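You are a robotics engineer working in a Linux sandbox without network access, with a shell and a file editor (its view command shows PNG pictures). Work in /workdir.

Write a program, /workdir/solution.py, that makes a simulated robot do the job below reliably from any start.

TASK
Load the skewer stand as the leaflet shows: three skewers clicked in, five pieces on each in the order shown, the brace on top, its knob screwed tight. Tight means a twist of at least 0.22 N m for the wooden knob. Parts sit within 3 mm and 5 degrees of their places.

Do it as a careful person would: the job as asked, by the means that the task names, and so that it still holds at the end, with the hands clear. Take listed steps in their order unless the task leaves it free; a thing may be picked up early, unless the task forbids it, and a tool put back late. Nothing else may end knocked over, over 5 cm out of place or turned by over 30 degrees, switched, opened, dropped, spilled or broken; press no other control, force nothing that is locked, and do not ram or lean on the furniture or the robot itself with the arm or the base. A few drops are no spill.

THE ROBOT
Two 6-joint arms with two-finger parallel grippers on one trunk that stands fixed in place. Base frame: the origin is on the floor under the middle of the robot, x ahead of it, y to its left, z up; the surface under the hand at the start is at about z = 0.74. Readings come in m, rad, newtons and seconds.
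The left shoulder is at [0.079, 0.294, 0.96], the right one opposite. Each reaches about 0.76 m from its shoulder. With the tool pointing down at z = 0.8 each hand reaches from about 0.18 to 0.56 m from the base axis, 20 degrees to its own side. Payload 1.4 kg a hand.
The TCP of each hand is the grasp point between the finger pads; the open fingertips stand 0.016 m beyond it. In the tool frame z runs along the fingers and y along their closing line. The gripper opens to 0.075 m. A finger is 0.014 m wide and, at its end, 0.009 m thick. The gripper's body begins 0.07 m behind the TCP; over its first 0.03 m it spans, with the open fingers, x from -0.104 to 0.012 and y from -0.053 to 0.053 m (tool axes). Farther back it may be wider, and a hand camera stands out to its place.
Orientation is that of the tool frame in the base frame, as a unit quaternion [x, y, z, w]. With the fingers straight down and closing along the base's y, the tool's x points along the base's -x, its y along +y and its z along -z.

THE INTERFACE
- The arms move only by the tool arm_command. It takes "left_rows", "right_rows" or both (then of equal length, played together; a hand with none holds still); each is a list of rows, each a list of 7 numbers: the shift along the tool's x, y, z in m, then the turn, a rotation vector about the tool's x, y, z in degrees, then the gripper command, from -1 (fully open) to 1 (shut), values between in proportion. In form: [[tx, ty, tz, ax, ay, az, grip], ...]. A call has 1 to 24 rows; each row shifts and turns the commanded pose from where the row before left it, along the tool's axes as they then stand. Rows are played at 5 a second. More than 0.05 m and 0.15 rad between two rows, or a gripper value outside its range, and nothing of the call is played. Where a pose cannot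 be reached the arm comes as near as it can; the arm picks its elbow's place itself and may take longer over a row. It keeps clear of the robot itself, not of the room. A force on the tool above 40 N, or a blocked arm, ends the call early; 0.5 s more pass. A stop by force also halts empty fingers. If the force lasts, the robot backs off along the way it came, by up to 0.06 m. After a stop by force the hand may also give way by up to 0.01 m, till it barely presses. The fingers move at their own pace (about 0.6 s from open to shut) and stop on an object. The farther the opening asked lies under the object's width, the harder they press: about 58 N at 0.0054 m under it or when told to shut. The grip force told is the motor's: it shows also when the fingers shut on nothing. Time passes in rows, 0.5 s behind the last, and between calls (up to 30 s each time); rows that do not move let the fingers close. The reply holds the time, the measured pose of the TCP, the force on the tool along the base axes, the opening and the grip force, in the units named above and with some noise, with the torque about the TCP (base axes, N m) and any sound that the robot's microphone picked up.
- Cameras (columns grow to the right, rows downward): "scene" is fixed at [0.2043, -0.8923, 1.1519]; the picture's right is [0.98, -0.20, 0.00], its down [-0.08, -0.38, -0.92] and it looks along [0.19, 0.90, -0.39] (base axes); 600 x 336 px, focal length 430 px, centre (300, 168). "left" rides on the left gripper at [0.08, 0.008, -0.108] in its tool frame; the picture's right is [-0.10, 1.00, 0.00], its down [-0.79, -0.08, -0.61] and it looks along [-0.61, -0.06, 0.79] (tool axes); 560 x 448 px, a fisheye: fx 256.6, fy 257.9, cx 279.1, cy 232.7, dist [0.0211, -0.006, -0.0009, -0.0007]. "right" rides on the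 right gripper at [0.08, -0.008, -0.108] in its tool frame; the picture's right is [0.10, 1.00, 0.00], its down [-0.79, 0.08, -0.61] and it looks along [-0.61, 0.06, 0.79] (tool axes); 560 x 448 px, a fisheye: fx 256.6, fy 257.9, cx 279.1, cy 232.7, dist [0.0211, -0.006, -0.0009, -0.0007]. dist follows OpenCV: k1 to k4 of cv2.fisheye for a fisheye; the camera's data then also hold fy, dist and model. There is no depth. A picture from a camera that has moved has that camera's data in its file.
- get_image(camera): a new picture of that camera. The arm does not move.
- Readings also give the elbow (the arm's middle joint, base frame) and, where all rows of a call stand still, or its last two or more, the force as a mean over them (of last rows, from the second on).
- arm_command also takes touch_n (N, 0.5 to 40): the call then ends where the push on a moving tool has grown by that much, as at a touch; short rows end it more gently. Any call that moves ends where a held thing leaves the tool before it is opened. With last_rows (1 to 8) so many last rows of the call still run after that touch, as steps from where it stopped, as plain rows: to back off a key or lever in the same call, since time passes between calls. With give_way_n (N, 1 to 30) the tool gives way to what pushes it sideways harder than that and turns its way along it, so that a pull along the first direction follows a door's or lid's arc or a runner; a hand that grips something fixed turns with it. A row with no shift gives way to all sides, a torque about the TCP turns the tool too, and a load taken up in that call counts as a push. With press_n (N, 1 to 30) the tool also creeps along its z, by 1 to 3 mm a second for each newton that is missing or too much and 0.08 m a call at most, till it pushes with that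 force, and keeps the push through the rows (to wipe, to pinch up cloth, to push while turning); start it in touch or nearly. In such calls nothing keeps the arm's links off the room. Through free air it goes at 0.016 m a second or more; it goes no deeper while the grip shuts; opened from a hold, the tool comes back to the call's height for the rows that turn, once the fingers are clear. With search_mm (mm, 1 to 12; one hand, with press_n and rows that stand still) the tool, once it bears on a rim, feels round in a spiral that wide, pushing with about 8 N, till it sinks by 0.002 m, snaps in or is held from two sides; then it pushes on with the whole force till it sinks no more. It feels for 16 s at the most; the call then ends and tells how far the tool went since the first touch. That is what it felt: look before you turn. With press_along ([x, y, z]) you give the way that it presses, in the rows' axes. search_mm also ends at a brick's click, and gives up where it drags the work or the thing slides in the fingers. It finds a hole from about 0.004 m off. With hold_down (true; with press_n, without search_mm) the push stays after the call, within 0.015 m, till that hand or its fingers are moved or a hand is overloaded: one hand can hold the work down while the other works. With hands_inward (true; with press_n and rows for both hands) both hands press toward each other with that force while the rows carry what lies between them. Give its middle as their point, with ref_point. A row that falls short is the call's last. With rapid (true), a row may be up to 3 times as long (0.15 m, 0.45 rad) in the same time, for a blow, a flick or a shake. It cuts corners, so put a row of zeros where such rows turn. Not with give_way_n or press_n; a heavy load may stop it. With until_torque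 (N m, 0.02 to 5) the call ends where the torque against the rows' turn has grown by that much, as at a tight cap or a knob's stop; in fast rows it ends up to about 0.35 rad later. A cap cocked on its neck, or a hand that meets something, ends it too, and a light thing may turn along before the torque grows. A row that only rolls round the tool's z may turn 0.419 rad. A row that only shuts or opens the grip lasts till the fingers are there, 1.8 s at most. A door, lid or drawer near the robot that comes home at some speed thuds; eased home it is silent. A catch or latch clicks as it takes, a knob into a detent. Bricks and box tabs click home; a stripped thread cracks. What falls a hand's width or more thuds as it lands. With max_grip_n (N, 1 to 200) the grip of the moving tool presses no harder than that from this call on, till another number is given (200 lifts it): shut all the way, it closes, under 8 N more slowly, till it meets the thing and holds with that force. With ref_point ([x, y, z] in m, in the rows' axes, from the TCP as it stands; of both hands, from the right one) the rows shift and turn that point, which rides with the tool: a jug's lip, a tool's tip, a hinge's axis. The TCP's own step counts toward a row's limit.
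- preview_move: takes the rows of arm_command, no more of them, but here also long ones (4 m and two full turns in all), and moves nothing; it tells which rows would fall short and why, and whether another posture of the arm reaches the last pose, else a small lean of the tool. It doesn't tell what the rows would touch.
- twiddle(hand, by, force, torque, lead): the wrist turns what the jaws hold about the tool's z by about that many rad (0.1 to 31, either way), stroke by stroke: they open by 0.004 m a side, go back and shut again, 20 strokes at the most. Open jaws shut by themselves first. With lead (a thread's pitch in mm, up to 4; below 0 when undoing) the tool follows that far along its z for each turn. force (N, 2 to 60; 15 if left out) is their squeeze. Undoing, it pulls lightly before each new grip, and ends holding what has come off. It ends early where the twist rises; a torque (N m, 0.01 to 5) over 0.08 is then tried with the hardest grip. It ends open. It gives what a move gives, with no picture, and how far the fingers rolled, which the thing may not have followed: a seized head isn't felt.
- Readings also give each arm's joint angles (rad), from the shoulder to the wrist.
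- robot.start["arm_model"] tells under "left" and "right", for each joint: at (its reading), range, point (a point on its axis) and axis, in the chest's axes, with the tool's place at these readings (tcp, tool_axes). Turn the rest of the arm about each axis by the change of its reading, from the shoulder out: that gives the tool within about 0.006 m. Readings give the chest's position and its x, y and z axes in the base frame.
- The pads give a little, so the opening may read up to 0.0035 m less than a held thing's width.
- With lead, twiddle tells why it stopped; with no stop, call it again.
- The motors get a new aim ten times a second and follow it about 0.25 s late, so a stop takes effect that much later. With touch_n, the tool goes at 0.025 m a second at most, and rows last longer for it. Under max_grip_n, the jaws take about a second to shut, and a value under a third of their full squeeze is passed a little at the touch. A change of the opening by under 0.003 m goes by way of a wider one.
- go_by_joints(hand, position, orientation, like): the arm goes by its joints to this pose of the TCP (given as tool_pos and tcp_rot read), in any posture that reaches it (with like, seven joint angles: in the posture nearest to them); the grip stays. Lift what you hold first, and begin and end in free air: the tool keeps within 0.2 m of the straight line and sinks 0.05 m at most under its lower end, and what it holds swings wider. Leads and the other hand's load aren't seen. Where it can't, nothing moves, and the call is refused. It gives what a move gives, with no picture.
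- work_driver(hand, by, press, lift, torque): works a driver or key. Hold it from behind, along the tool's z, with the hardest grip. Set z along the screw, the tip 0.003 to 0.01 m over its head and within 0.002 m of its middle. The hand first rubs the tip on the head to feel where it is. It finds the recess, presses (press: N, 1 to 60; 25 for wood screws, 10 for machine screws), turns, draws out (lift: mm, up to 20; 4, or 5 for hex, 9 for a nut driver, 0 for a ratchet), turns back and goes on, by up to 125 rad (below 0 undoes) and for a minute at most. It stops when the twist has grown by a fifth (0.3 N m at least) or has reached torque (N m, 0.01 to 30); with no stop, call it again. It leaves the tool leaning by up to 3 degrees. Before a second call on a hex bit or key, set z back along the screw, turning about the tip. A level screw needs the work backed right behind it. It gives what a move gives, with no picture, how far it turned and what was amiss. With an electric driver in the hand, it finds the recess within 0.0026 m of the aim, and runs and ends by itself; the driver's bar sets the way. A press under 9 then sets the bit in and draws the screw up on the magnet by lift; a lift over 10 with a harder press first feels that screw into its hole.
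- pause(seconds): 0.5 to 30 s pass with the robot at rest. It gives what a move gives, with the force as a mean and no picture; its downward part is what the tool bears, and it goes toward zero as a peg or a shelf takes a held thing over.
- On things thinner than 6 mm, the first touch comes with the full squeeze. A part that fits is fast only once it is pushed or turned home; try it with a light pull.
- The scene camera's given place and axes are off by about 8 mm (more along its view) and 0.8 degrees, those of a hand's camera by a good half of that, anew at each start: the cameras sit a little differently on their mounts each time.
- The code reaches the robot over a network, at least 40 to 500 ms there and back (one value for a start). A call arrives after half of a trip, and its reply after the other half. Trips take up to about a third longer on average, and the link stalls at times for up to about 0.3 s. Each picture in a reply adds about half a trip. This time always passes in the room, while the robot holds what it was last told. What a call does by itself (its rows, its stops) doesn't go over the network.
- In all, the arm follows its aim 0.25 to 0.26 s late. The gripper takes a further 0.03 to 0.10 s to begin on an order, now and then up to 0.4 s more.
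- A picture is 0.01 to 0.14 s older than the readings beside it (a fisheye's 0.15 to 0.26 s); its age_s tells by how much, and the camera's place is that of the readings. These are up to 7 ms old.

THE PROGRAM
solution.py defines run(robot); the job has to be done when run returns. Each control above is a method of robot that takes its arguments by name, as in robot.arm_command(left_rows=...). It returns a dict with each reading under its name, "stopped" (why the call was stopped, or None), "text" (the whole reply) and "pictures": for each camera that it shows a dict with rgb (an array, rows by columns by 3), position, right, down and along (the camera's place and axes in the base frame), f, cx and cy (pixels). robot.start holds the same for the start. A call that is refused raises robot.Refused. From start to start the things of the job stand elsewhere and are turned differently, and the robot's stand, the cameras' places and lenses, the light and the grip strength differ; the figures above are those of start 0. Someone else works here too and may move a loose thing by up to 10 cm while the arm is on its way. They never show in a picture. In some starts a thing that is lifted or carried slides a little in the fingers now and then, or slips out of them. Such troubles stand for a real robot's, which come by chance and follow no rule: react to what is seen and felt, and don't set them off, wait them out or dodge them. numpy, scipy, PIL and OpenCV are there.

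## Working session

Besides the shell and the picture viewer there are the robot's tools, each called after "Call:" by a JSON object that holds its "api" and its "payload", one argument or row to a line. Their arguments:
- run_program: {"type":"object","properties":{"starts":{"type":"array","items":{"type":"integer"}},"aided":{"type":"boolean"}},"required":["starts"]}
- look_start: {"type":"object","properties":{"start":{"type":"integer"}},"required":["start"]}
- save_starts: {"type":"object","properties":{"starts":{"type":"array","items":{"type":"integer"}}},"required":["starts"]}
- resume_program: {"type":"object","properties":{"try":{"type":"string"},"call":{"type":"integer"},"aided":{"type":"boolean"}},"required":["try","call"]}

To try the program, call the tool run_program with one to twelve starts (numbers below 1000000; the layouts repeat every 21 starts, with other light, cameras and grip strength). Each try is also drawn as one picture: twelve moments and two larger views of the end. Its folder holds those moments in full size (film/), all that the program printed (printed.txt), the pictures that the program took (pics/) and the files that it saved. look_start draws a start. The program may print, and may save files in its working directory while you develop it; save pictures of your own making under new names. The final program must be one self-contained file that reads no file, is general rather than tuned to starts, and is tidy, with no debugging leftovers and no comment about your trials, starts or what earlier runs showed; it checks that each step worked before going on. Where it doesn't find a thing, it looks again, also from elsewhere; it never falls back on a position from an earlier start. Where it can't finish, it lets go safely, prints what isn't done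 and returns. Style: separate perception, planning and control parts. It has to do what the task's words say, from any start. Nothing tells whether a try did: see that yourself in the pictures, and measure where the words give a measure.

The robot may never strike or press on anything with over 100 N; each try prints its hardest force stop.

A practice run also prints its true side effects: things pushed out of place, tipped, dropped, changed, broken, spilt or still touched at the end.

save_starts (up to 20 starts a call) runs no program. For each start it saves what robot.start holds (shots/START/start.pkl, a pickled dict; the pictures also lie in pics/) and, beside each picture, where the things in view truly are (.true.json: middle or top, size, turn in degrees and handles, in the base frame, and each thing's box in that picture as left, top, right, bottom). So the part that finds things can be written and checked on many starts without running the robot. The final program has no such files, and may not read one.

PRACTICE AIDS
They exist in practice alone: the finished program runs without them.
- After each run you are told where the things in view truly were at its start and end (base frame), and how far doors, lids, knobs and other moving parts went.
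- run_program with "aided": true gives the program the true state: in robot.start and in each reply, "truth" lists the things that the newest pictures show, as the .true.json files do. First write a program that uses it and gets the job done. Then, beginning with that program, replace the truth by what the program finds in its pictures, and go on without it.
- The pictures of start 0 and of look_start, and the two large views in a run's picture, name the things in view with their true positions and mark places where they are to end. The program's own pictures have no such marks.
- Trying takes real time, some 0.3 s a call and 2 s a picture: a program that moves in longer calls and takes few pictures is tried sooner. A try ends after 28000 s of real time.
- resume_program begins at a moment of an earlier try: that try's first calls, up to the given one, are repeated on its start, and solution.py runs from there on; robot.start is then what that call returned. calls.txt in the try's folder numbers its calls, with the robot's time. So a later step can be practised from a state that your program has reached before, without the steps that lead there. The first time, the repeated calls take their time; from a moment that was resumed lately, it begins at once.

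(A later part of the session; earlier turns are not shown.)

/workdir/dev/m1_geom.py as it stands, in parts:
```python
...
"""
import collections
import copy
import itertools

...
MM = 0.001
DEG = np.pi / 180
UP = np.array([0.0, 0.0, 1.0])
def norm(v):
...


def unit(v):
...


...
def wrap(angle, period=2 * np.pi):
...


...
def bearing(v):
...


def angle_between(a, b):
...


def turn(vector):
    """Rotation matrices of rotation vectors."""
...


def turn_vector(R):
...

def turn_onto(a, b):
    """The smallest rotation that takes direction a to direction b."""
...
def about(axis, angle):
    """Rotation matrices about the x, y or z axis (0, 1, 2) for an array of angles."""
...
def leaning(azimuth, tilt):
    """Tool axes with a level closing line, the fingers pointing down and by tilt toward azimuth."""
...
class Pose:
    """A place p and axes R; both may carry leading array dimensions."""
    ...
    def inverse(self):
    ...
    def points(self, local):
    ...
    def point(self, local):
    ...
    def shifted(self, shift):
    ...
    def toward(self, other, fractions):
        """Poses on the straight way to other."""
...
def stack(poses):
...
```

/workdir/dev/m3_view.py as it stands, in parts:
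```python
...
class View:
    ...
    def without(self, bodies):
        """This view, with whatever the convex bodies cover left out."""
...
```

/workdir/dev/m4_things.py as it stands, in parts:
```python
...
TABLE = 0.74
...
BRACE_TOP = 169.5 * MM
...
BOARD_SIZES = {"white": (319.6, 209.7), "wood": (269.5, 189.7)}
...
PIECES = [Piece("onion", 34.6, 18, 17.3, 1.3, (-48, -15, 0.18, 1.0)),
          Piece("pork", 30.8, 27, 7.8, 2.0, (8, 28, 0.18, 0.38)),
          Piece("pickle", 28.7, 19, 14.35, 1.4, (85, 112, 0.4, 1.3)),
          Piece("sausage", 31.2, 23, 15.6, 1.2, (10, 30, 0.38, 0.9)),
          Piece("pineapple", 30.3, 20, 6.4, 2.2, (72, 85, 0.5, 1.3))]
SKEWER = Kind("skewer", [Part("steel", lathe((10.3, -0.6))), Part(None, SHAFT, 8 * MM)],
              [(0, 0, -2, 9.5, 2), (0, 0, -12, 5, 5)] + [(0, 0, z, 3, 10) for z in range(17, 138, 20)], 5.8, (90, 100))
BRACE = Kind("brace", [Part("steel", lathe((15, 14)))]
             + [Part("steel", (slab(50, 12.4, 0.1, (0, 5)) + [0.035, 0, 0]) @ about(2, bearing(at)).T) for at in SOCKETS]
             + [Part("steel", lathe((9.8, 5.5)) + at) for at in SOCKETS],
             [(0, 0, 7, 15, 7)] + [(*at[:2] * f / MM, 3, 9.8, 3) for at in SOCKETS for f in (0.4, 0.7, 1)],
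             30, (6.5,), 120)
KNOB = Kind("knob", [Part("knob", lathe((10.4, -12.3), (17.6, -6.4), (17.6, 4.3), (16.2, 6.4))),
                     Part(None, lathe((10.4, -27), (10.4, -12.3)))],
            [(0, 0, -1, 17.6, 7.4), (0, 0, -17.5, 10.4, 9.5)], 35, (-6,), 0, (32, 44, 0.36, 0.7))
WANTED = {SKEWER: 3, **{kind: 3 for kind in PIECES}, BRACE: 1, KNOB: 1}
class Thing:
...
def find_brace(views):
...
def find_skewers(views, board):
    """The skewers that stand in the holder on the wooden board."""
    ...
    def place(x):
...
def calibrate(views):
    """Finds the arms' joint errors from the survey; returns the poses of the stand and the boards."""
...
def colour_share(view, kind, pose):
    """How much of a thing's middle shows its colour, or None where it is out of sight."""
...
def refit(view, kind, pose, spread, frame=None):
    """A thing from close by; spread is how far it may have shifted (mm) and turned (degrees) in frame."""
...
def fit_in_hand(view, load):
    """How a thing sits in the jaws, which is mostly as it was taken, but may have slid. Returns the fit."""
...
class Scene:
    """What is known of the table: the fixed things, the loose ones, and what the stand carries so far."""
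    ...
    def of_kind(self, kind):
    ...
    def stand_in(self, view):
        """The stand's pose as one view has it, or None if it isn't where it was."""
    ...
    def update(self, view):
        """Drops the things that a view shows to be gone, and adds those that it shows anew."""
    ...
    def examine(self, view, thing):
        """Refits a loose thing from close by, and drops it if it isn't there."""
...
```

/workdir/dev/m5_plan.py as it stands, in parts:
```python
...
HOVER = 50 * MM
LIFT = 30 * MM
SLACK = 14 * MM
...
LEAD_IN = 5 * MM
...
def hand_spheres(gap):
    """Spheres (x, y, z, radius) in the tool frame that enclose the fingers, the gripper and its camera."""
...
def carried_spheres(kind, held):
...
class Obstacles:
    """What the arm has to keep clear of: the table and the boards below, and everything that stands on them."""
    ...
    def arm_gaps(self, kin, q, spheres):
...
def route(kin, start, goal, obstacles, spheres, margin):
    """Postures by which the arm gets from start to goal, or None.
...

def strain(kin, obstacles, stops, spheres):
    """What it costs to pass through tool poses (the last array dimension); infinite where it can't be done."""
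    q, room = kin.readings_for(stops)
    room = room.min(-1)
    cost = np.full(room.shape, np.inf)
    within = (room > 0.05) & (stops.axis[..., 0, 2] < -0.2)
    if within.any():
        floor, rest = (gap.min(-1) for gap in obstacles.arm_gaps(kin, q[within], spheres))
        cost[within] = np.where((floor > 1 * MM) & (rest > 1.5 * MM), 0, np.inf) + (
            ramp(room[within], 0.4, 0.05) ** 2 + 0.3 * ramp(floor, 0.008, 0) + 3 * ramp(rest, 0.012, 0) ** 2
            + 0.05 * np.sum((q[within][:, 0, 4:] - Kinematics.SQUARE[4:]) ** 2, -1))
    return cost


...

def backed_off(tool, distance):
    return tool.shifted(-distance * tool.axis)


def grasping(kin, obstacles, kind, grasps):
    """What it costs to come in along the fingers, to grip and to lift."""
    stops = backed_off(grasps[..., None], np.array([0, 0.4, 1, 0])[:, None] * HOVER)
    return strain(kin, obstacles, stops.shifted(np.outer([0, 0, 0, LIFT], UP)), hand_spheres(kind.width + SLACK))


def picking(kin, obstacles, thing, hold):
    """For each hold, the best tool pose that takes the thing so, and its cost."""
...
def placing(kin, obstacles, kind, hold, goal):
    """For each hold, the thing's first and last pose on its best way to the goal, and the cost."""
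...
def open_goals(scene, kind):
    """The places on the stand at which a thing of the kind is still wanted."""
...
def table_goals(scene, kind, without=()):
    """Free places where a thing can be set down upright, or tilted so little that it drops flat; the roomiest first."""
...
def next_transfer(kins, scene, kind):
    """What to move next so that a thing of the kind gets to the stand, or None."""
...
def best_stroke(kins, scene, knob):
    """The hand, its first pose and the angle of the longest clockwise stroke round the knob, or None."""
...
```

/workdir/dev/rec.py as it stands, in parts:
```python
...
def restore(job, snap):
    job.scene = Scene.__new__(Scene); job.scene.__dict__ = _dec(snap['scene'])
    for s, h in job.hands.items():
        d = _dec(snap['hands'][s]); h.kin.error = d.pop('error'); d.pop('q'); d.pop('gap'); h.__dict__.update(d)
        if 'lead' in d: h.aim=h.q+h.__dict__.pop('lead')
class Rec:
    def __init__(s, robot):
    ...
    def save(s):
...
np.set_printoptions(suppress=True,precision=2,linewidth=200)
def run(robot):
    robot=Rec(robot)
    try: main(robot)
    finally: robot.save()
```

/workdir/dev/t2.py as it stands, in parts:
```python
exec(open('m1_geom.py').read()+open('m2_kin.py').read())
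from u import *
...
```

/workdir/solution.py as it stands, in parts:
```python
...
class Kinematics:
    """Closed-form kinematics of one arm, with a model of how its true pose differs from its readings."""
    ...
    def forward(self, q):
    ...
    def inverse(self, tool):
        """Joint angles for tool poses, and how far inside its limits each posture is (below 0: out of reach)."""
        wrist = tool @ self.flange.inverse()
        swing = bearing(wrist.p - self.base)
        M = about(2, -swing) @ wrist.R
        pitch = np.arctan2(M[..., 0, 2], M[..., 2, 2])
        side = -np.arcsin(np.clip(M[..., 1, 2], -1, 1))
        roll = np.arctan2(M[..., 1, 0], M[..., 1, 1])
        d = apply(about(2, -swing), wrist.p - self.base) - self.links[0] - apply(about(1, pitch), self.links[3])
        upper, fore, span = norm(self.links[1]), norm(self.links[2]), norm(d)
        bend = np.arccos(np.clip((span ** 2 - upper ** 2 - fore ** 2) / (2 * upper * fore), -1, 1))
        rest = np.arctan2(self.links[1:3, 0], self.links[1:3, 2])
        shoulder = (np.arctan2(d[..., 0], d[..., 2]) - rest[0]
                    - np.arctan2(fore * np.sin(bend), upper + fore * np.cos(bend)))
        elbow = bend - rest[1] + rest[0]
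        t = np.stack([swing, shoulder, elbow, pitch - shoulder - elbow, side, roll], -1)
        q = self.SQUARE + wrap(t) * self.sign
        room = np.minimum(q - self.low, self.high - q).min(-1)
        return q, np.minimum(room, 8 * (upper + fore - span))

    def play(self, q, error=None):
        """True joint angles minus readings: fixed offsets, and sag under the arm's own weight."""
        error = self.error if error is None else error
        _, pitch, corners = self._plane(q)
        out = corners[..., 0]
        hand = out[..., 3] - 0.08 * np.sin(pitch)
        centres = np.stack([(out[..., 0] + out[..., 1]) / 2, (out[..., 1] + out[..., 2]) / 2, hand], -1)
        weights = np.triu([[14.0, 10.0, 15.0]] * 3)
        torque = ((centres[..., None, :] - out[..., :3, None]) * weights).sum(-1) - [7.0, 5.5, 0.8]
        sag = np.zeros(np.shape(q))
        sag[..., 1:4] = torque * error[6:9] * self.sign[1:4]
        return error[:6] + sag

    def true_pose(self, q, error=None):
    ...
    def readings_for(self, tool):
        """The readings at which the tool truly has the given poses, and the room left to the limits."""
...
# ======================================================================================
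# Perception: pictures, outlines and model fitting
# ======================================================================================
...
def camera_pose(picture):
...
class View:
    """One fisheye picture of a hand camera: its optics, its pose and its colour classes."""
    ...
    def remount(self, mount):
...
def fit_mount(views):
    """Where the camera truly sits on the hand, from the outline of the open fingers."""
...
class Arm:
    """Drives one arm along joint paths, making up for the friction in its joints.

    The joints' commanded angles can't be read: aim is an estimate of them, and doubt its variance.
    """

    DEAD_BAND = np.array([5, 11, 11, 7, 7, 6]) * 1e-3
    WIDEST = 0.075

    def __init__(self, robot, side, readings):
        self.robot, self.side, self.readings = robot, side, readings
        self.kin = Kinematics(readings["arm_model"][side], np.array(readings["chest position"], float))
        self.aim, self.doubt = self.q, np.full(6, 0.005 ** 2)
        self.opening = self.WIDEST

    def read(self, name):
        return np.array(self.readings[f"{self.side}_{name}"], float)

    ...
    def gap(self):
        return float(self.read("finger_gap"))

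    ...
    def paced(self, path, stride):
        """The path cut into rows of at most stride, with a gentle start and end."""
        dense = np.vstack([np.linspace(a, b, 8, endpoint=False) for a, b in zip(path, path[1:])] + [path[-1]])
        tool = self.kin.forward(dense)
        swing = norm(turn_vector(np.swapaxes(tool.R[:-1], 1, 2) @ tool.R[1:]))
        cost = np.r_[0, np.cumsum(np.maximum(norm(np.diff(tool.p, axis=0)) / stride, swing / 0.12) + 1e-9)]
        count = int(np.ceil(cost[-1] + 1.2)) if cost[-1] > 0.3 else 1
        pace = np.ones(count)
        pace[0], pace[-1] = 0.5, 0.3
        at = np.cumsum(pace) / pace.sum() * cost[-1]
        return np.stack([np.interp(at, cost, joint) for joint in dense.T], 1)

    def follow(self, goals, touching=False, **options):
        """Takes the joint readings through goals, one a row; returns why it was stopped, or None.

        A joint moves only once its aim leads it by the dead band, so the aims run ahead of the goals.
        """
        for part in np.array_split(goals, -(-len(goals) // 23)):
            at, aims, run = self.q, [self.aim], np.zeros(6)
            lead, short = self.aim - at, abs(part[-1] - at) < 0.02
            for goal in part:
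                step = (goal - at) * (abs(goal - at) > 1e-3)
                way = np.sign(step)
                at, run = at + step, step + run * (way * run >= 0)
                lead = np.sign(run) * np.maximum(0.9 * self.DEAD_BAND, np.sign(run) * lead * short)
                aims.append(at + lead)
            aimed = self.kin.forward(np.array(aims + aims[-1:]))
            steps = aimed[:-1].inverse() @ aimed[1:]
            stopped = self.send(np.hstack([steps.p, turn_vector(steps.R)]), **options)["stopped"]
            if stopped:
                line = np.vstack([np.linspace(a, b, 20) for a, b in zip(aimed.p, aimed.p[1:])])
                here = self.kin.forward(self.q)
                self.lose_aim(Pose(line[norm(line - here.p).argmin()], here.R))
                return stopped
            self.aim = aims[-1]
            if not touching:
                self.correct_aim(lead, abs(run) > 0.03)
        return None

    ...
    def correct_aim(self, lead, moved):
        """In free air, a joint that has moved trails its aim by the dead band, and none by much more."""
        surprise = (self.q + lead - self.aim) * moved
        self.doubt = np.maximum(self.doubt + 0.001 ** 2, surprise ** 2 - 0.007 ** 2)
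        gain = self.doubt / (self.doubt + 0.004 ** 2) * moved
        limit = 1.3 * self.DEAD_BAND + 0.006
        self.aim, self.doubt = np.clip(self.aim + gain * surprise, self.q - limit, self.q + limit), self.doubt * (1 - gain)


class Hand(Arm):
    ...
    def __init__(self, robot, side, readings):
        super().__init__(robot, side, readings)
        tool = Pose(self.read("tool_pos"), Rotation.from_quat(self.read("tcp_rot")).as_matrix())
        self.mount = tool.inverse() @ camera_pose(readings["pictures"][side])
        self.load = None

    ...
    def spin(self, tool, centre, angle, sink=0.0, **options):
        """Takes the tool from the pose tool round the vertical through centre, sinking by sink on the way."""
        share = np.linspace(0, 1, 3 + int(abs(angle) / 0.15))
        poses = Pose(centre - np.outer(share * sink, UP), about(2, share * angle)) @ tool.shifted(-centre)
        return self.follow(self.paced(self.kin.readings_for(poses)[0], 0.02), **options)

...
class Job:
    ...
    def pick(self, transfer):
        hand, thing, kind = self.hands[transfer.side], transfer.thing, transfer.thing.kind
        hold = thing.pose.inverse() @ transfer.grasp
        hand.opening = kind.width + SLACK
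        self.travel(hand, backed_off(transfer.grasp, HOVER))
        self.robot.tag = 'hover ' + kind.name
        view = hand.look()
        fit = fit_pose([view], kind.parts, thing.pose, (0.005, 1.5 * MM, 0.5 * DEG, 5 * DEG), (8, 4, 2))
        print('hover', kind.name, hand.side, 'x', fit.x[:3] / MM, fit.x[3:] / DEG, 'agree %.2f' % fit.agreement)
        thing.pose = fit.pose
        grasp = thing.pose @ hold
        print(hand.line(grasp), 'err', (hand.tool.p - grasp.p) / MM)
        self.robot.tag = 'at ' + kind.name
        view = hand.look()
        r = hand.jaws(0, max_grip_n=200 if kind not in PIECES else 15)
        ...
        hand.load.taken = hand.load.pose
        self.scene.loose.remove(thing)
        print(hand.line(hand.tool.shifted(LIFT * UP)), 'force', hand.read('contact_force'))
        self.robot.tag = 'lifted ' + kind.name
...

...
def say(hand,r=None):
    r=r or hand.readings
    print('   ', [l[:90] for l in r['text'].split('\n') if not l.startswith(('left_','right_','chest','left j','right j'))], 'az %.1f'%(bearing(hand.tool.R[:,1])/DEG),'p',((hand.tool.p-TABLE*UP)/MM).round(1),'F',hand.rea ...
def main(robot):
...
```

```bash
cd /workdir/dev; cat > m6_arm.py <<'E'
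# ======================================================================================
# Control
# ======================================================================================

class Arm:
    """Drives one arm along joint paths, making up for the friction in its joints.

    The joints' commanded angles can't be read: aim is an estimate of them, and doubt its variance.
    """

    DEAD_BAND = np.array([5, 11, 11, 7, 7, 6]) * 1e-3
    WIDEST = 0.075

    def __init__(self, robot, side, readings):
        self.robot, self.side, self.readings = robot, side, readings
        self.kin = Kinematics(readings["arm_model"][side], np.array(readings["chest position"], float))
        self.aim, self.doubt = self.q, np.full(6, 0.005 ** 2)
        self.opening = self.WIDEST
        self.heard = ""

    def read(self, name):
        return np.array(self.readings[f"{self.side}_{name}"], float)

    @property
    def q(self):
        return self.read("joint angles")[self.kin.joints]

    @property
    def gap(self):
        return float(self.read("finger_gap"))

    def send(self, steps, **options):
        """Plays steps (shift and turn in the tool's axes) with the present opening; returns why it was stopped, or None."""
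        grip, rows = float(np.clip(1 - 2 * self.opening / self.WIDEST, -1, 1)), []
        for shift, spin in np.reshape(steps, (-1, 2, 3)):
            count = 1 + int(max(norm(shift) / 0.049, norm(spin) / 0.148))
            rows += [[*map(float, np.r_[turn(-spin * i / count) @ shift, spin / DEG] / count), grip] for i in range(count)]
        for first in range(0, len(rows), 24):
            reply = self.robot.arm_command(**{self.side + "_rows": rows[first:first + 24]}, **options)
            self.readings.update(reply)
            self.heard += " ".join(line for line in reply["text"].splitlines() if line.startswith("heard"))
            for line in reply["text"].splitlines():  #DEV
                if not line.startswith(('left_', 'right_', 'chest', 'left j', 'right j', 'clock')): print('    >', self.robot.n, line[:110])  #DEV
            if reply["stopped"]:
                return reply["stopped"]
        return None

    def jaws(self, opening, **options):
        self.opening = opening
        self.send(np.zeros(6), **options)

    def paced(self, path, stride):
        """The path cut into rows of at most stride, with a gentle start and end."""
        dense = np.vstack([np.linspace(a, b, 8, endpoint=False) for a, b in zip(path, path[1:])] + [path[-1]])
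        tool = self.kin.forward(dense)
        swing = norm(turn_vector(np.swapaxes(tool.R[:-1], 1, 2) @ tool.R[1:]))
        cost = np.r_[0, np.cumsum(np.maximum(norm(np.diff(tool.p, axis=0)) / stride, swing / 0.12) + 1e-9)]
        count = int(np.ceil(cost[-1] + 1.2)) if cost[-1] > 0.3 else 1
        pace = np.ones(count)
        pace[0], pace[-1] = 0.5, 0.3
        at = np.cumsum(pace) / pace.sum() * cost[-1]
        return np.stack([np.interp(at, cost, joint) for joint in dense.T], 1)

    def follow(self, goals, touching=False, **options):
        """Takes the joint readings through goals, one a row; returns why it was stopped, or None.

        A joint moves only once its aim leads it by the dead band, so the aims run ahead of the goals.
        """
        for part in np.array_split(goals, -(-len(goals) // 22)):
            at, aims, run = self.q, [self.aim], np.zeros(6)
            lead, short = self.aim - at, abs(part[-1] - at) < 0.02
            for goal in part:
                step = (goal - at) * (abs(goal - at) > 1e-3)
                at, run = at + step, step + run * (np.sign(step) * run >= 0)
                way = np.sign(run)
                lead = np.where(way, way * np.maximum(0.9 * self.DEAD_BAND, way * lead * short),
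                                np.clip(lead, -0.5 * self.DEAD_BAND, 0.5 * self.DEAD_BAND))
                aims.append(at + lead)
            aimed = self.kin.forward(np.array(aims + aims[-1:]))
            steps = aimed[:-1].inverse() @ aimed[1:]
            stopped = self.send(np.hstack([steps.p, turn_vector(steps.R)]), **options)
            if stopped:
                self.lose_aim(aimed.p)
                return stopped
            self.aim = aims[-1]
            if not touching:
                self.correct_aim(lead, abs(run) > 0.03)
        return None

    def lose_aim(self, path):
        """A stop leaves the aim on its path, next to the tool, and turned as the tool is."""
        line, here = np.vstack([np.linspace(a, b, 20) for a, b in zip(path, path[1:])]), self.kin.forward(self.q)
        self.aim = self.kin.inverse(Pose(line[norm(line - here.p).argmin()], here.R))[0]
        self.doubt = np.full(6, 0.01 ** 2)

    def correct_aim(self, lead, moved):
        """In free air, a joint that has moved trails its aim by the dead band, and none by much more."""
        surprise = (self.q + lead - self.aim) * moved
        self.doubt = np.maximum(self.doubt + 0.001 ** 2, surprise ** 2 - 0.007 ** 2)
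        gain = self.doubt / (self.doubt + 0.004 ** 2) * moved
        limit = 1.3 * self.DEAD_BAND + 0.006
        self.aim, self.doubt = np.clip(self.aim + gain * surprise, self.q - limit, self.q + limit), self.doubt * (1 - gain)


class Hand(Arm):
    """An arm with its camera and its load (a thing with its pose in the tool frame), moved in terms of true poses."""

    def __init__(self, robot, side, readings):
        super().__init__(robot, side, readings)
        tool = Pose(self.read("tool_pos"), Rotation.from_quat(self.read("tcp_rot")).as_matrix())
        self.mount = tool.inverse() @ camera_pose(readings["pictures"][side])
        self.load = None

    @property
    def tool(self):
        return self.kin.true_pose(self.q)

    @property
    def foot(self):
        """Where the lowest point on the load's axis is."""
        return self.foot_at(self.q)

    def foot_at(self, q):
        return (self.kin.true_pose(q) @ self.load.pose).point(self.load.kind.foot)

    def grips(self, kind):
        return abs(self.gap - kind.width) < min(5 * MM, 0.6 * kind.width)

    def look(self):
        picture = self.robot.get_image(camera=self.side)["pictures"][self.side]
        return View(picture, self.kin, self.q, self.mount, self.gap)

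    def spheres(self):
        if self.load is None:
            return hand_spheres(max(self.gap, self.opening))
        return np.vstack([hand_spheres(self.gap), carried_spheres(self.load.kind, self.load.pose)])

    def through(self, postures, stride=0.04):
        legs = zip([self.q, *postures], postures)
        return self.follow(np.vstack([self.paced(np.array(leg), stride) for leg in legs]))

    def line(self, goal, stride=0.015, **options):
        """Moves the tool straight toward goal, as far as it reaches; returns why it was stopped, or None."""
        fractions = np.linspace(0, 1, 2 + int(norm(goal.p - self.tool.p) / 0.01))[1:]
        path, room = self.kin.readings_for(self.tool.toward(goal, fractions))
        path = path[np.minimum.accumulate(room) > 0.01]
        return self.follow(self.paced(np.vstack([self.q, path]), stride), **options) if len(path) else "out of reach"

    def spin(self, tool, centre, angle, sink=0.0, stride=0.02, **options):
        """Takes the tool from the pose tool round the vertical through centre, sinking by sink on the way."""
        share = np.linspace(0, 1, 3 + int(abs(angle) / 0.15))
        poses = Pose(centre - np.outer(share * sink, UP), about(2, share * angle)) @ tool.shifted(-centre)
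        path, room = self.kin.readings_for(poses)
        path = path[np.minimum.accumulate(room) > 0.01]
        return self.follow(self.paced(path, stride), **options) if len(path) > 1 else "out of reach"

    def nudge(self, shift, twist):
        """Moves the load's foot sideways by a little and twists it, with the wrist alone, which is the most exact."""
        probes = self.q + np.vstack([np.zeros(6), np.eye(6)[3:] * 1e-4])
        turned = self.kin.true_pose(probes).R
        moved = np.c_[self.foot_at(probes)[:, :2], turn_vector(turned @ turned[0].T)[:, 2]]
        weights = np.array([1, 1, 0.064 if twist else 0.002])
        step = np.linalg.lstsq((moved[1:] - moved[0]).T * 1e4 * weights[:, None], np.r_[shift[:2], twist] * weights, rcond=None)[0]
        self.follow(np.array([self.q + np.r_[0, 0, 0, step / max(1, abs(step).max() / 0.1)]]))

    def dipped(self, height):
        """The posture with the load's foot at height. Where the shoulder alone takes it nearly straight there,
        the other joints are left as they are, since every joint that moves adds to the error."""
        drop, way = self.foot[2] - height, self.foot_at(self.q + np.eye(6)[1] * 0.02) - self.foot
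        if norm(way[:2]) < 0.35 * abs(way[2]):
            return self.q - np.eye(6)[1] * 0.02 * drop / way[2]
        return self.kin.readings_for(self.tool.shifted(-drop * UP))[0]

    def dip(self, height, **options):
        return self.follow(np.linspace(self.q, self.dipped(height), 4)[1:], **options)

    def aim_at(self, mouth, tolerance, yaw=None):
        """Sets the load, a little above mouth, so that a dip takes its foot there, turned to yaw if that matters."""
        for _ in range(6):
            if not 2.5 * MM < self.foot[2] - mouth[2] < 16 * MM:
                self.dip(mouth[2] + 7 * MM)
            miss = (mouth - self.foot_at(self.dipped(mouth[2])))[:2]
            twist = 0.0 if yaw is None else wrap(yaw - bearing((self.tool @ self.load.pose).R[:, 0]), self.load.kind.symmetry)
            print('      aim', miss / MM, 'twist %.1f height %.1f' % (twist / DEG, (self.foot[2] - mouth[2]) / MM))  #DEV
            if norm(miss) < tolerance and abs(twist) < 0.7 * DEG:
                break
            self.nudge(miss, twist)

    def lower(self, mouth, depth, force):
        """Lowers the load's foot to depth below mouth, or till it meets the force; returns how deep it got."""
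        self.line(self.tool.shifted(mouth - depth * UP - self.foot), touching=True, touch_n=force)
        print('    lowered %.1f of %.1f' % ((mouth[2] - self.foot[2]) / MM, depth / MM), 'off', (self.foot - mouth)[:2] / MM, 'F', self.read('contact_force'), 'gap %.1f' % (self.gap / MM))  #DEV
        return mouth[2] - self.foot[2]

    def wind_up(self, centre, torque):
        """Twists what the jaws hold clockwise by small steps; returns the torque that it bears, up to about torque."""
        resting = self.read("moment")[2]
        for _ in range(12):
            self.spin(self.tool, centre, -0.017, touching=True)
            print('      twist %.2f' % (self.read("moment")[2] - resting), self.read("moment"), 'az %.1f' % (bearing(self.tool.R[:, 1]) / DEG))  #DEV
            if min(self.read("moment")[2], self.read("moment")[2] - resting) > torque:
                break
        return min(self.read("moment")[2], self.read("moment")[2] - resting)
E
cat > m7_job.py <<'E'


# ======================================================================================
# The job
# ======================================================================================

# Hand, place, azimuth and tilt (degrees) of the poses from which the table is surveyed.
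LOOKOUTS = [("left", 0.28, 0.26, 1.0, -10, 0), ("right", 0.30, -0.40, 0.99, 0, 0), ("right", 0.44, -0.34, 0.98, 20, 12),
            ("right", 0.42, -0.12, 0.99, 45, 15), ("right", 0.30, -0.17, 1.0, 15, 0), ("right", 0.27, -0.27, 0.90, 35, 10),
            ("right", 0.27, -0.42, 0.99, -15, 0), ("left", 0.46, 0.22, 0.98, -10, 15), ("left", 0.48, 0.20, 0.87, -30, 25),
            ("left", 0.31, 0.14, 0.87, -40, 12), ("left", 0.30, 0.10, 0.99, -40, 10), ("left", 0.40, 0.0, 0.99, -45, 22)]
PARKS = {"left": Pose([0.28, 0.36, 0.99], leaning(0.0, 0.0)), "right": Pose([0.27, -0.42, 0.99], leaning(-15 * DEG, 0.0))}

# How a kind is handled: the grip force, how exactly it is aimed, how far aside it is tried next,
# the force that counts as a touch, and how far beyond its place it is pushed.
Handling = collections.namedtuple("Handling", "grip tolerance aside touch push")
HANDLING = {**{kind: Handling(25, 0.9 * MM, 3 * MM, 8, 0) for kind in PIECES},
            SKEWER: Handling(200, 0.7 * MM, 2 * MM, 15, 15 * MM),
            BRACE: Handling(200, 0.6 * MM, 1.4 * MM, 8, 5 * MM),
            KNOB: Handling(200, 0.6 * MM, 1.6 * MM, 8, 4 * MM)}
CLEARANCE = 7 * MM
PITCH = 1.25 * MM
TIGHT = 0.33
PATIENCE = 12


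class Setback(Exception):
    """A step that didn't work and has to be begun anew."""


class Job:
    def __init__(self, robot):
        readings = dict(robot.start)
        self.robot = robot  #DEV
        self.hands = {side: Hand(robot, side, readings) for side in ("left", "right")}
        self.kins = {side: hand.kin for side, hand in self.hands.items()}
        self.lookouts = [(self.hands[side], self.kins[side].inverse(Pose(place, leaning(azimuth * DEG, tilt * DEG)))[0])
                         for side, *place, azimuth, tilt in LOOKOUTS]
        self.scene, self.tight = None, False

    # ---- The steps in their order ----

    def work(self):
        self.survey()
        self.load_stand()

    def load_stand(self):
        setbacks = collections.Counter()
        while not self.tight:
            kind = next((kind for kind in WANTED if self.scene.lacking(kind)), None)
            try:
                self.advance(kind) if kind else self.tighten()
            except Setback as setback:
                print(f"Setback with the {(kind or KNOB).name}: {setback}")
                setbacks[kind] += 1
                if setbacks[kind] > PATIENCE:
                    raise
                self.recover()

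    def advance(self, kind):
        """Moves one thing, as a rule onto the stand."""
        hand = next((hand for hand in self.hands.values() if hand.load), None)
        if hand:
            self.bring(hand, open_goals(self.scene, kind) if kind is SKEWER else table_goals(self.scene, kind)[:12])
            return
        if not self.scene.of_kind(kind):
            self.search(kind)
        transfer = next_transfer(self.kins, self.scene, kind)
        if transfer is None:
            self.search(kind)
            raise Setback("no way to take it")
        print('[%d %.0fs]' % (self.robot.n, self.hands['left'].readings['clock']), transfer.thing.kind.name, transfer.side, transfer.thing.pose.p / MM, 'to', transfer.end.p / MM, 'cost %.2f' % transfer.cost, 'tilt %.0f hold %.0f' % (angle_between(transfer.grasp.axis, -UP) / DEG, np.arcsin(-transfer.hold.R[2, 0]) / DEG))  #DEV
        self.pick(self.hands[transfer.side], transfer)
        self.bring(self.hands[transfer.side], [transfer.goal])

    def recover(self):
        """Gets the hands clear after a setback, and forgets a load that has gone."""
        for hand in self.hands.values():
            if hand.load and not hand.grips(hand.load.kind):
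                hand.load = None
            if min(Obstacles(self.scene).arm_gaps(hand.kin, hand.q, hand.spheres())) < 0.01:
                hand.line(hand.tool.shifted(0.02 * UP), touch_n=15)

    def finish(self):
        """Puts down whatever is still held and takes the hands away."""
        for hand in self.hands.values():
            with contextlib.suppress(Setback):
                if hand.load:
                    self.bring(hand, table_goals(self.scene, hand.load.kind)[:12])
            with contextlib.suppress(Setback):
                self.park(hand)

    def not_done(self):
        if self.scene is None:
            return ["everything"]
        lacking = [f"{self.scene.lacking(kind)} x {kind.name}" for kind in WANTED if self.scene.lacking(kind)]
        return lacking + ["tightening the knob"] * (not self.tight)

    # ---- Looking ----

    def survey(self):
        """Looks the table over with both hands, and from that finds the cameras' and the arms' errors and the scene."""
        for attempt in range(3):
            views = []
            for hand, posture in self.lookouts:
                hand.through([posture + attempt * np.array([0.04, -0.03, 0, 0, 0, 0.1])])
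                views.append(hand.look())
            for hand in self.hands.values():
                own = [view for view in views if view.kin is hand.kin]
                hand.mount = fit_mount(own)
                for view in own:
                    view.remount(hand.mount)
            stand, boards = calibrate(views) or (None, {})
            if len(boards) == len(BOARD_SIZES):
                self.scene = Scene(views, stand, boards)
                print('survey', self.robot.n, 'stand', stand.p / MM, {k.name: len(self.scene.of_kind(k)) for k in WANTED})  #DEV
                return
        raise Setback("the stand and the boards weren't found")

    def search(self, kind):
        """Looks round from one place after another till all that is lacking of a kind has been found."""
        views, scene = [], self.scene
        for hand, posture in sorted(self.lookouts, key=lambda lookout: norm(lookout[0].kin.true_pose(lookout[1]).p - lookout[0].tool.p)):
            hand.opening = hand.WIDEST
            with contextlib.suppress(Setback):
                self.travel(hand, posture)
                self.robot.tag = 'search'  #DEV
                views.append(hand.look())
                scene.update(views[-1])
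                scene.find_steel(kind, views[-3:])
            if len(scene.of_kind(kind)) >= scene.lacking(kind):
                return
        if not scene.of_kind(kind):
            raise Setback("it is nowhere to be seen")

    def see_stand(self, hand, view):
        load = hand.load
        stand = self.scene.stand_in(view.without([(view.tool @ load.pose).points(part.body) for part in load.kind.parts] if load else []))
        if stand is None:
            raise Setback("the stand doesn't show as it should")
        return stand

    def see_load(self, hand, view):
        """Updates how the load sits in the jaws."""
        self.check(hand)
        fit = fit_in_hand(view, hand.load)
        print('    in hand', fit.x[:3] / MM, fit.x[3:] / DEG, 'agree %.2f' % fit.agreement)  #DEV
        if fit.agreement > 0.25:
            hand.load.pose = view.tool.inverse() @ fit.pose

    # ---- Moving ----

    def check(self, hand, stopped=None):
        if hand.load and not hand.grips(hand.load.kind):
            raise Setback("it slipped out of the jaws")
        if stopped:
            raise Setback(stopped)

    def move(self, hand, posture):
        for margin in (0.028, 0.016, 0.008):
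            way = route(hand.kin, hand.q, posture, Obstacles(self.scene), hand.spheres(), margin)
            if way is not None:
                return self.check(hand, hand.through(way, 1.5 * margin))
        raise Setback("no free way")

    def park(self, hand):
        if norm(hand.tool.p - PARKS[hand.side].p) > 0.03:
            self.move(hand, hand.kin.readings_for(PARKS[hand.side])[0])

    def travel(self, hand, posture):
        """Moves a hand through free air, with the other one out of the way."""
        for other in self.hands.values():
            if other is not hand:
                self.park(other)
        self.move(hand, posture)

    # ---- Taking ----

    def pick(self, hand, transfer):
        scene, thing, kind = self.scene, transfer.thing, transfer.thing.kind
        thing.pose = transfer.grasp @ transfer.hold.inverse()
        hand.opening = kind.width + SLACK
        self.travel(hand, hand.kin.readings_for(backed_off(transfer.grasp, HOVER))[0])
        self.robot.tag = 'hover ' + kind.name  #DEV
        view = hand.look()
        scene.update(view)
        if thing in scene.loose:
            scene.examine(view, thing)
        if thing not in scene.loose:
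            raise Setback("it isn't where it was")
        grasp = thing.pose @ transfer.hold
        moved = norm(grasp.p - transfer.grasp.p) > 0.015 or angle_between(grasp.axis, transfer.grasp.axis) > 15 * DEG
        if moved or np.isinf(grasping(hand.kin, Obstacles(scene, [thing]), kind, grasp[None], -1.5 * MM)[0]):
            raise Setback("it lies otherwise than it seemed")
        self.reach(hand, thing, transfer.hold)
        held = hand.tool.inverse() @ thing.pose
        hand.jaws(0, max_grip_n=HANDLING[kind].grip)
        print('    gap %.1f' % (hand.gap / MM), 'held', (held.p - transfer.hold.inverse().p) / MM)  #DEV
        if not hand.grips(kind):
            hand.jaws(kind.width + SLACK)
            hand.line(backed_off(hand.tool, HOVER))
            raise Setback("the jaws missed it")
        hand.load = Thing(kind, squared(held, kind.tips.min() * UP if kind is SKEWER else 0 * UP))
        scene.loose.remove(thing)
        self.check(hand, hand.line(hand.tool.shifted(LIFT * UP)))

    def reach(self, hand, thing, hold):
        """Brings the open jaws round a thing."""
        self.check(hand, hand.line(backed_off(thing.pose @ hold, 0.022)))
        touched = hand.line(thing.pose @ hold, touch_n=12)
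        self.robot.tag = 'at ' + thing.kind.name  #DEV
        fit = refit(hand.look(), thing.kind, thing.pose, (2, 2, 1, 1, 1, 1) if thing.kind is SKEWER else (2, 2, 2, 2, 2, 3))
        print('    at', fit.x[:3] / MM, fit.x[3:] / DEG, 'agree %.2f' % fit.agreement, 'err', (hand.tool.p - (fit.pose @ hold).p) / MM)  #DEV
        thing.pose = fit.pose
        miss = norm(hand.tool.p - (thing.pose @ hold).p)
        if fit.agreement < 0.25 or miss > 0.01:
            hand.line(backed_off(hand.tool, HOVER))
            raise Setback(touched or "it isn't between the jaws")
        if miss > 2.5 * MM:
            hand.line(Pose((thing.pose @ hold).p, hand.tool.R), touch_n=12)

    # ---- Placing ----

    def bring(self, hand, goals):
        """Takes the load to the best of the goals and leaves it there."""
        kind, obstacles, hold = hand.load.kind, Obstacles(self.scene), hand.load.pose.inverse()
        options = [(*(column[0] for column in placing(hand.kin, obstacles, kind, hold[None], goal)), goal) for goal in goals]
        first, last, cost, goal = min(options, key=lambda option: option[2])
        if np.isinf(cost):
            raise Setback("it can't be put there as it is held")
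        self.travel(hand, hand.kin.readings_for(first @ hold)[0])
        if goal.seat is None:
            self.set_down(hand, last)
        else:
            self.fit_on(hand, goal, (last.p - (self.scene.stand @ goal.seat).p)[2])

    def let_go(self, hand):
        kind, hand.load = hand.load.kind, None
        hand.jaws(kind.width + SLACK)
        self.check(hand, hand.line(backed_off(hand.tool, 0.04)))

    def set_down(self, hand, pose):
        kind = hand.load.kind
        self.robot.tag = 'set down ' + kind.name  #DEV
        self.see_load(hand, hand.look())
        hand.line(pose.shifted(-4 * MM * UP) @ hand.load.pose.inverse(), touching=True, touch_n=7)
        self.check(hand)
        pose = hand.tool @ hand.load.pose
        self.scene.loose.append(Thing(kind, Pose(pose.p, turn_onto(pose.axis, UP) @ pose.R)))
        self.let_go(hand)

    def align(self, hand, goal, aside):
        """Sets the load's foot over its mate, or by aside (away from the camera, to its right) beside it; returns that place."""
        kind = hand.load.kind
        for look in range(5):
            self.robot.tag = 'over ' + kind.name  #DEV
            view = hand.look()
            self.see_load(hand, view)
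            seat = self.see_stand(hand, view) @ goal.seat
            ahead = unit((hand.foot - view.pose.p) * [1, 1, 0])
            mouth = seat.point((goal.mouth - goal.seat.p[2]) * UP) + aside @ [ahead, np.cross(ahead, UP)]
            pose, miss = hand.tool @ hand.load.pose, mouth - hand.foot_at(hand.dipped(mouth[2]))
            yaw = bearing(seat.R[:, 0]) if kind is BRACE else None
            print('    miss', miss[:2] / MM, 'height %.1f lean %.1f' % ((hand.foot - mouth)[2] / MM, angle_between(pose.axis, UP) / DEG))  #DEV
            rough = hand.foot[2] - mouth[2] > 16 * MM or norm(miss[:2]) > 7 * MM or angle_between(pose.axis, UP) > 4 * DEG
            if rough:
                R = turn_onto(pose.axis, UP) @ pose.R
                R = R if yaw is None else about(2, wrap(yaw - bearing(R[:, 0]), kind.symmetry)) @ R
                self.check(hand, hand.line(Pose(mouth + CLEARANCE * UP - kind.foot, R) @ hand.load.pose.inverse()))
            hand.aim_at(mouth, HANDLING[kind].tolerance, yaw)
            if not rough and norm(miss[:2]) < 3 * HANDLING[kind].tolerance:
                break
        return mouth

    def fit_on(self, hand, goal, rise):
        """Puts the load on its mate, lets go of it at rise above its seat, and sees that it is there."""
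        scene, kind = self.scene, hand.load.kind
        depth = goal.mouth - goal.seat.p[2] - kind.foot[2] - rise
        for aside in np.array([(0, 0), (0, 0), (1, 0), (-1, 0), (0, 1), (0, -1)]) * HANDLING[kind].aside:
            mouth = self.align(hand, goal, aside)
            entered = self.enter(hand, mouth, depth)
            self.check(hand)
            if entered:
                break
            hand.line(hand.tool.shifted((mouth[2] + CLEARANCE + 3 * MM - hand.foot[2]) * UP))
        else:
            raise Setback("it doesn't go on")
        thing = Thing(kind, goal.seat.shifted(rise * UP * (kind is KNOB)))
        scene.fitted.append(thing)
        hand.heard = ""
        self.let_go(hand)
        self.robot.tag = 'done ' + kind.name  #DEV
        view = hand.look()
        if "pop" in hand.heard or not scene.shows(view, thing):
            scene.fitted.remove(thing)
            if not kind.skin:
                scene.loose.append(Thing(kind, scene.stand @ thing.pose))
            scene.update(view)
            raise Setback("it didn't stay in its place")

    def enter(self, hand, mouth, depth):
        """Lowers the load onto its mate; returns whether it went on."""
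        kind, handling = hand.load.kind, HANDLING[hand.load.kind]
        hand.heard = ""
        hand.dip(mouth[2] - 6 * MM, touching=True)
        print('    dipped %.1f' % ((mouth[2] - hand.foot[2]) / MM), 'off', (hand.foot - mouth)[:2] / MM, 'F', hand.read('contact_force'))  #DEV
        if kind is KNOB:
            return self.start_thread(hand, mouth)

        def home():
            if kind is SKEWER:
                return "snap" in hand.heard or "click" in hand.heard
            return reached > min(depth - 3.5 * MM, kind.height + 4 * MM if kind in PIECES else depth)

        reached = hand.lower(mouth, depth + handling.push, handling.touch)
        if not home() and reached > 7 * MM:
            reached = hand.lower(mouth, depth + handling.push, 1.7 * handling.touch)
        return home()

    def start_thread(self, hand, mouth):
        """Turns the knob under a light push; returns whether it has sunk onto the stud."""
        before, tool = hand.foot[2], hand.tool.shifted(mouth - (LEAD_IN + 3 * MM) * UP - hand.foot)
        hand.spin(tool, mouth, -110 * DEG, touching=True)
        after = hand.foot[2]
        print('    thread: below mouth %.1f then %.1f' % ((mouth[2] - before) / MM, (mouth[2] - after) / MM), hand.read('contact_force'))  #DEV
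        if before - after > 3.5 * MM or mouth[2] - after > 4.5 * MM:
            return True
        hand.line(hand.tool.shifted(0.011 * UP), touching=True)
        print('    pulled %.1f' % ((hand.foot[2] - after) / MM), hand.read('contact_force'))  #DEV
        if hand.foot[2] - after < 3 * MM:
            hand.line(hand.tool.shifted(-MM * UP), touching=True)
            return True
        hand.spin(hand.tool, mouth, 110 * DEG)
        return False

    # ---- Tightening ----

    def tighten(self):
        """Screws the knob down stroke by stroke, and measures the twist that it bears."""
        scene, knob = self.scene, self.scene.fitted[-1]
        planned = (scene.stand @ knob.pose).p
        stroke = best_stroke(self.kins, scene, planned)
        if stroke is None:
            raise Setback("no hand can turn it")
        hand, first, angle = self.hands[stroke[0]], *stroke[1:]
        hand.opening = KNOB.width + SLACK
        self.travel(hand, hand.kin.readings_for(first.shifted(0.02 * UP))[0])
        self.robot.tag = 'tighten'  #DEV
        view = hand.look()
        centre = (self.see_stand(hand, view) @ knob.pose).p
        first = first.shifted(centre - planned)
        print('[%d] tighten' % self.robot.n, hand.side, 'angle %.2f tilt %.0f' % (angle, angle_between(first.axis, -UP) / DEG), centre / MM)  #DEV
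        self.check(hand, hand.line(first))
        for _ in range(int(44 / angle) + 1):
            hand.jaws(0, max_grip_n=200)
            if not hand.grips(KNOB):
                scene.fitted.remove(knob)
                break
            sink = np.clip(knob.pose.p[2] + KNOB.foot[2] - BRACE_TOP, 0, PITCH * angle / (2 * np.pi))
            stopped = hand.spin(first, centre, -angle, sink, touching=True, until_torque=0.3)
            print('    stroke', (hand.tool.p - TABLE * UP) / MM, 'F', hand.read('contact_force'), 'M', hand.read('moment'))  #DEV
            first, knob.pose = first.shifted(-sink * UP), knob.pose.shifted(-sink * UP)
            self.tight = bool(stopped) and hand.wind_up(centre, TIGHT) > TIGHT
            if self.tight:
                hand.spin(hand.tool, centre, 0.005)
                break
            hand.jaws(KNOB.width + SLACK)
            back = (bearing(first.R[:, 1]) - bearing(hand.tool.R[:, 1]) + 0.3) % (2 * np.pi) - 0.3
            hand.spin(Pose(centre, about(2, -back)) @ first.shifted(-centre), centre, back, stride=0.04)
        hand.jaws(KNOB.width + SLACK)
        hand.line(hand.tool.shifted(0.025 * UP))
        self.robot.tag = 'tight'  #DEV
        hand.look()  #DEV
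        if not self.tight:
            raise Setback("it doesn't get tight")


def run(robot):
    job = Job(robot)
    try:
        job.work()
    except (Setback, robot.Refused) as trouble:
        print(f"Giving up: {trouble}")
    if job.scene:
        job.finish()
    print("Not done: " + ", ".join(job.not_done()) if job.not_done() else "The stand is loaded and its knob is tight.")
E
python - <<'E'
s=open('m1_geom.py').read()
s=s.replace("import collections\nimport copy","import collections\nimport contextlib\nimport copy")
open('m1_geom.py','w').write(s)
s=open('m5_plan.py').read()
s=s.replace('''def strain(kin, obstacles, stops, spheres):
    """What it costs to pass through tool poses (the last array dimension); infinite where it can't be done."""''','''def strain(kin, obstacles, stops, spheres, least=1.5 * MM):
    """What it costs to pass through tool poses (the last array dimension); infinite where it can't be done."""''')
s=s.replace("within = (room > 0.05) &","within = (room > 0.04 + 10 * least) &")
s=s.replace("(floor > 1 * MM) & (rest > 1.5 * MM)","np.minimum(floor, rest) > least")
s=s.replace('''def grasping(kin, obstacles, kind, grasps):''','''def grasping(kin, obstacles, kind, grasps, least=1.5 * MM):''')
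s=s.replace("hand_spheres(kind.width + SLACK))\n\n\ndef picking","hand_spheres(kind.width + SLACK), least)\n\n\ndef picking")
s=s.replace('''def backed_off(''','''def squared(held, gripped):
    """A thing's pose in the tool frame once the jaws have centred it, at the point gripped, and laid it square."""
    R = turn_onto(held.axis, held.axis * [1, 0, 1]) @ held.R
    return Pose(held.point(gripped) * [1, 0, 1] - R @ gripped, R)


def backed_off(''')
open('m5_plan.py','w').write(s)
s=open('m4_things.py').read()
s+='''
    def find_steel(self, kind, views):
        """Looks anew for the skewers or the brace."""
        if kind is BRACE:
            self.loose += find_brace(views)
        if kind is SKEWER:
            self.loose += [found for found in find_skewers(views, self.boards["wood"])
                           if all(norm(found.pose.p - known.pose.p) > 0.02 for known in self.of_kind(kind))]

    def shows(self, view, thing):
        """Whether a view bears out that a thing is in its place on the stand."""
        pose = (self.stand_in(view) or self.stand) @ thing.pose
        if thing.kind.skin:
            share = colour_share(view, thing.kind, pose)
            print('    shows', share)  #DEV
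            return share is None or share > 0.2
        fit = refit(view, thing.kind, pose, (1, 1, 2, 2, 2, 2))
        print('    shows', fit.x[:3] / MM, fit.x[3:] / DEG, 'agree %.2f' % fit.agreement)  #DEV
        return fit.agreement > 0.25
'''
open('m4_things.py','w').write(s)
s=open('rec.py').read()
a=s.index('def run(robot)')
s=s[:a]+'''_run=run
_init=Job.__init__
def _job_init(self,robot):
    _init(self,robot); robot.job=self
Job.__init__=_job_init
def main(robot): _run(robot)
def run(robot):
    robot=Rec(robot)
    try: main(robot)
    finally: robot.save()
'''
s=s.replace("        if 'lead' in d: h.aim=h.q+h.__dict__.pop('lead')\n","")
open('rec.py','w').write(s)
E
cat > build.sh <<'E'
#!/bin/bash
# build.sh dev [extra dev files...]: modules + recorder + extras -> solution.py;  build.sh: the final program
cd /workdir/dev
if [ $# -gt 0 ]; then shift; cat m[0-9]*.py rec.py "$@" > ../solution.py; else cat m[0-9]*.py | grep -v '#DEV$' > ../solution.py; fi
python -m py_compile ../solution.py && wc -l ../solution.py
E
./build.sh dev; git -C /workdir status 2>&1 | head -2; grep -n "relax\|0.5 \* self.DEAD" old/m6_arm.py
```

```text
2004 ../solution.py
bash: line 785: git: command not found
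```

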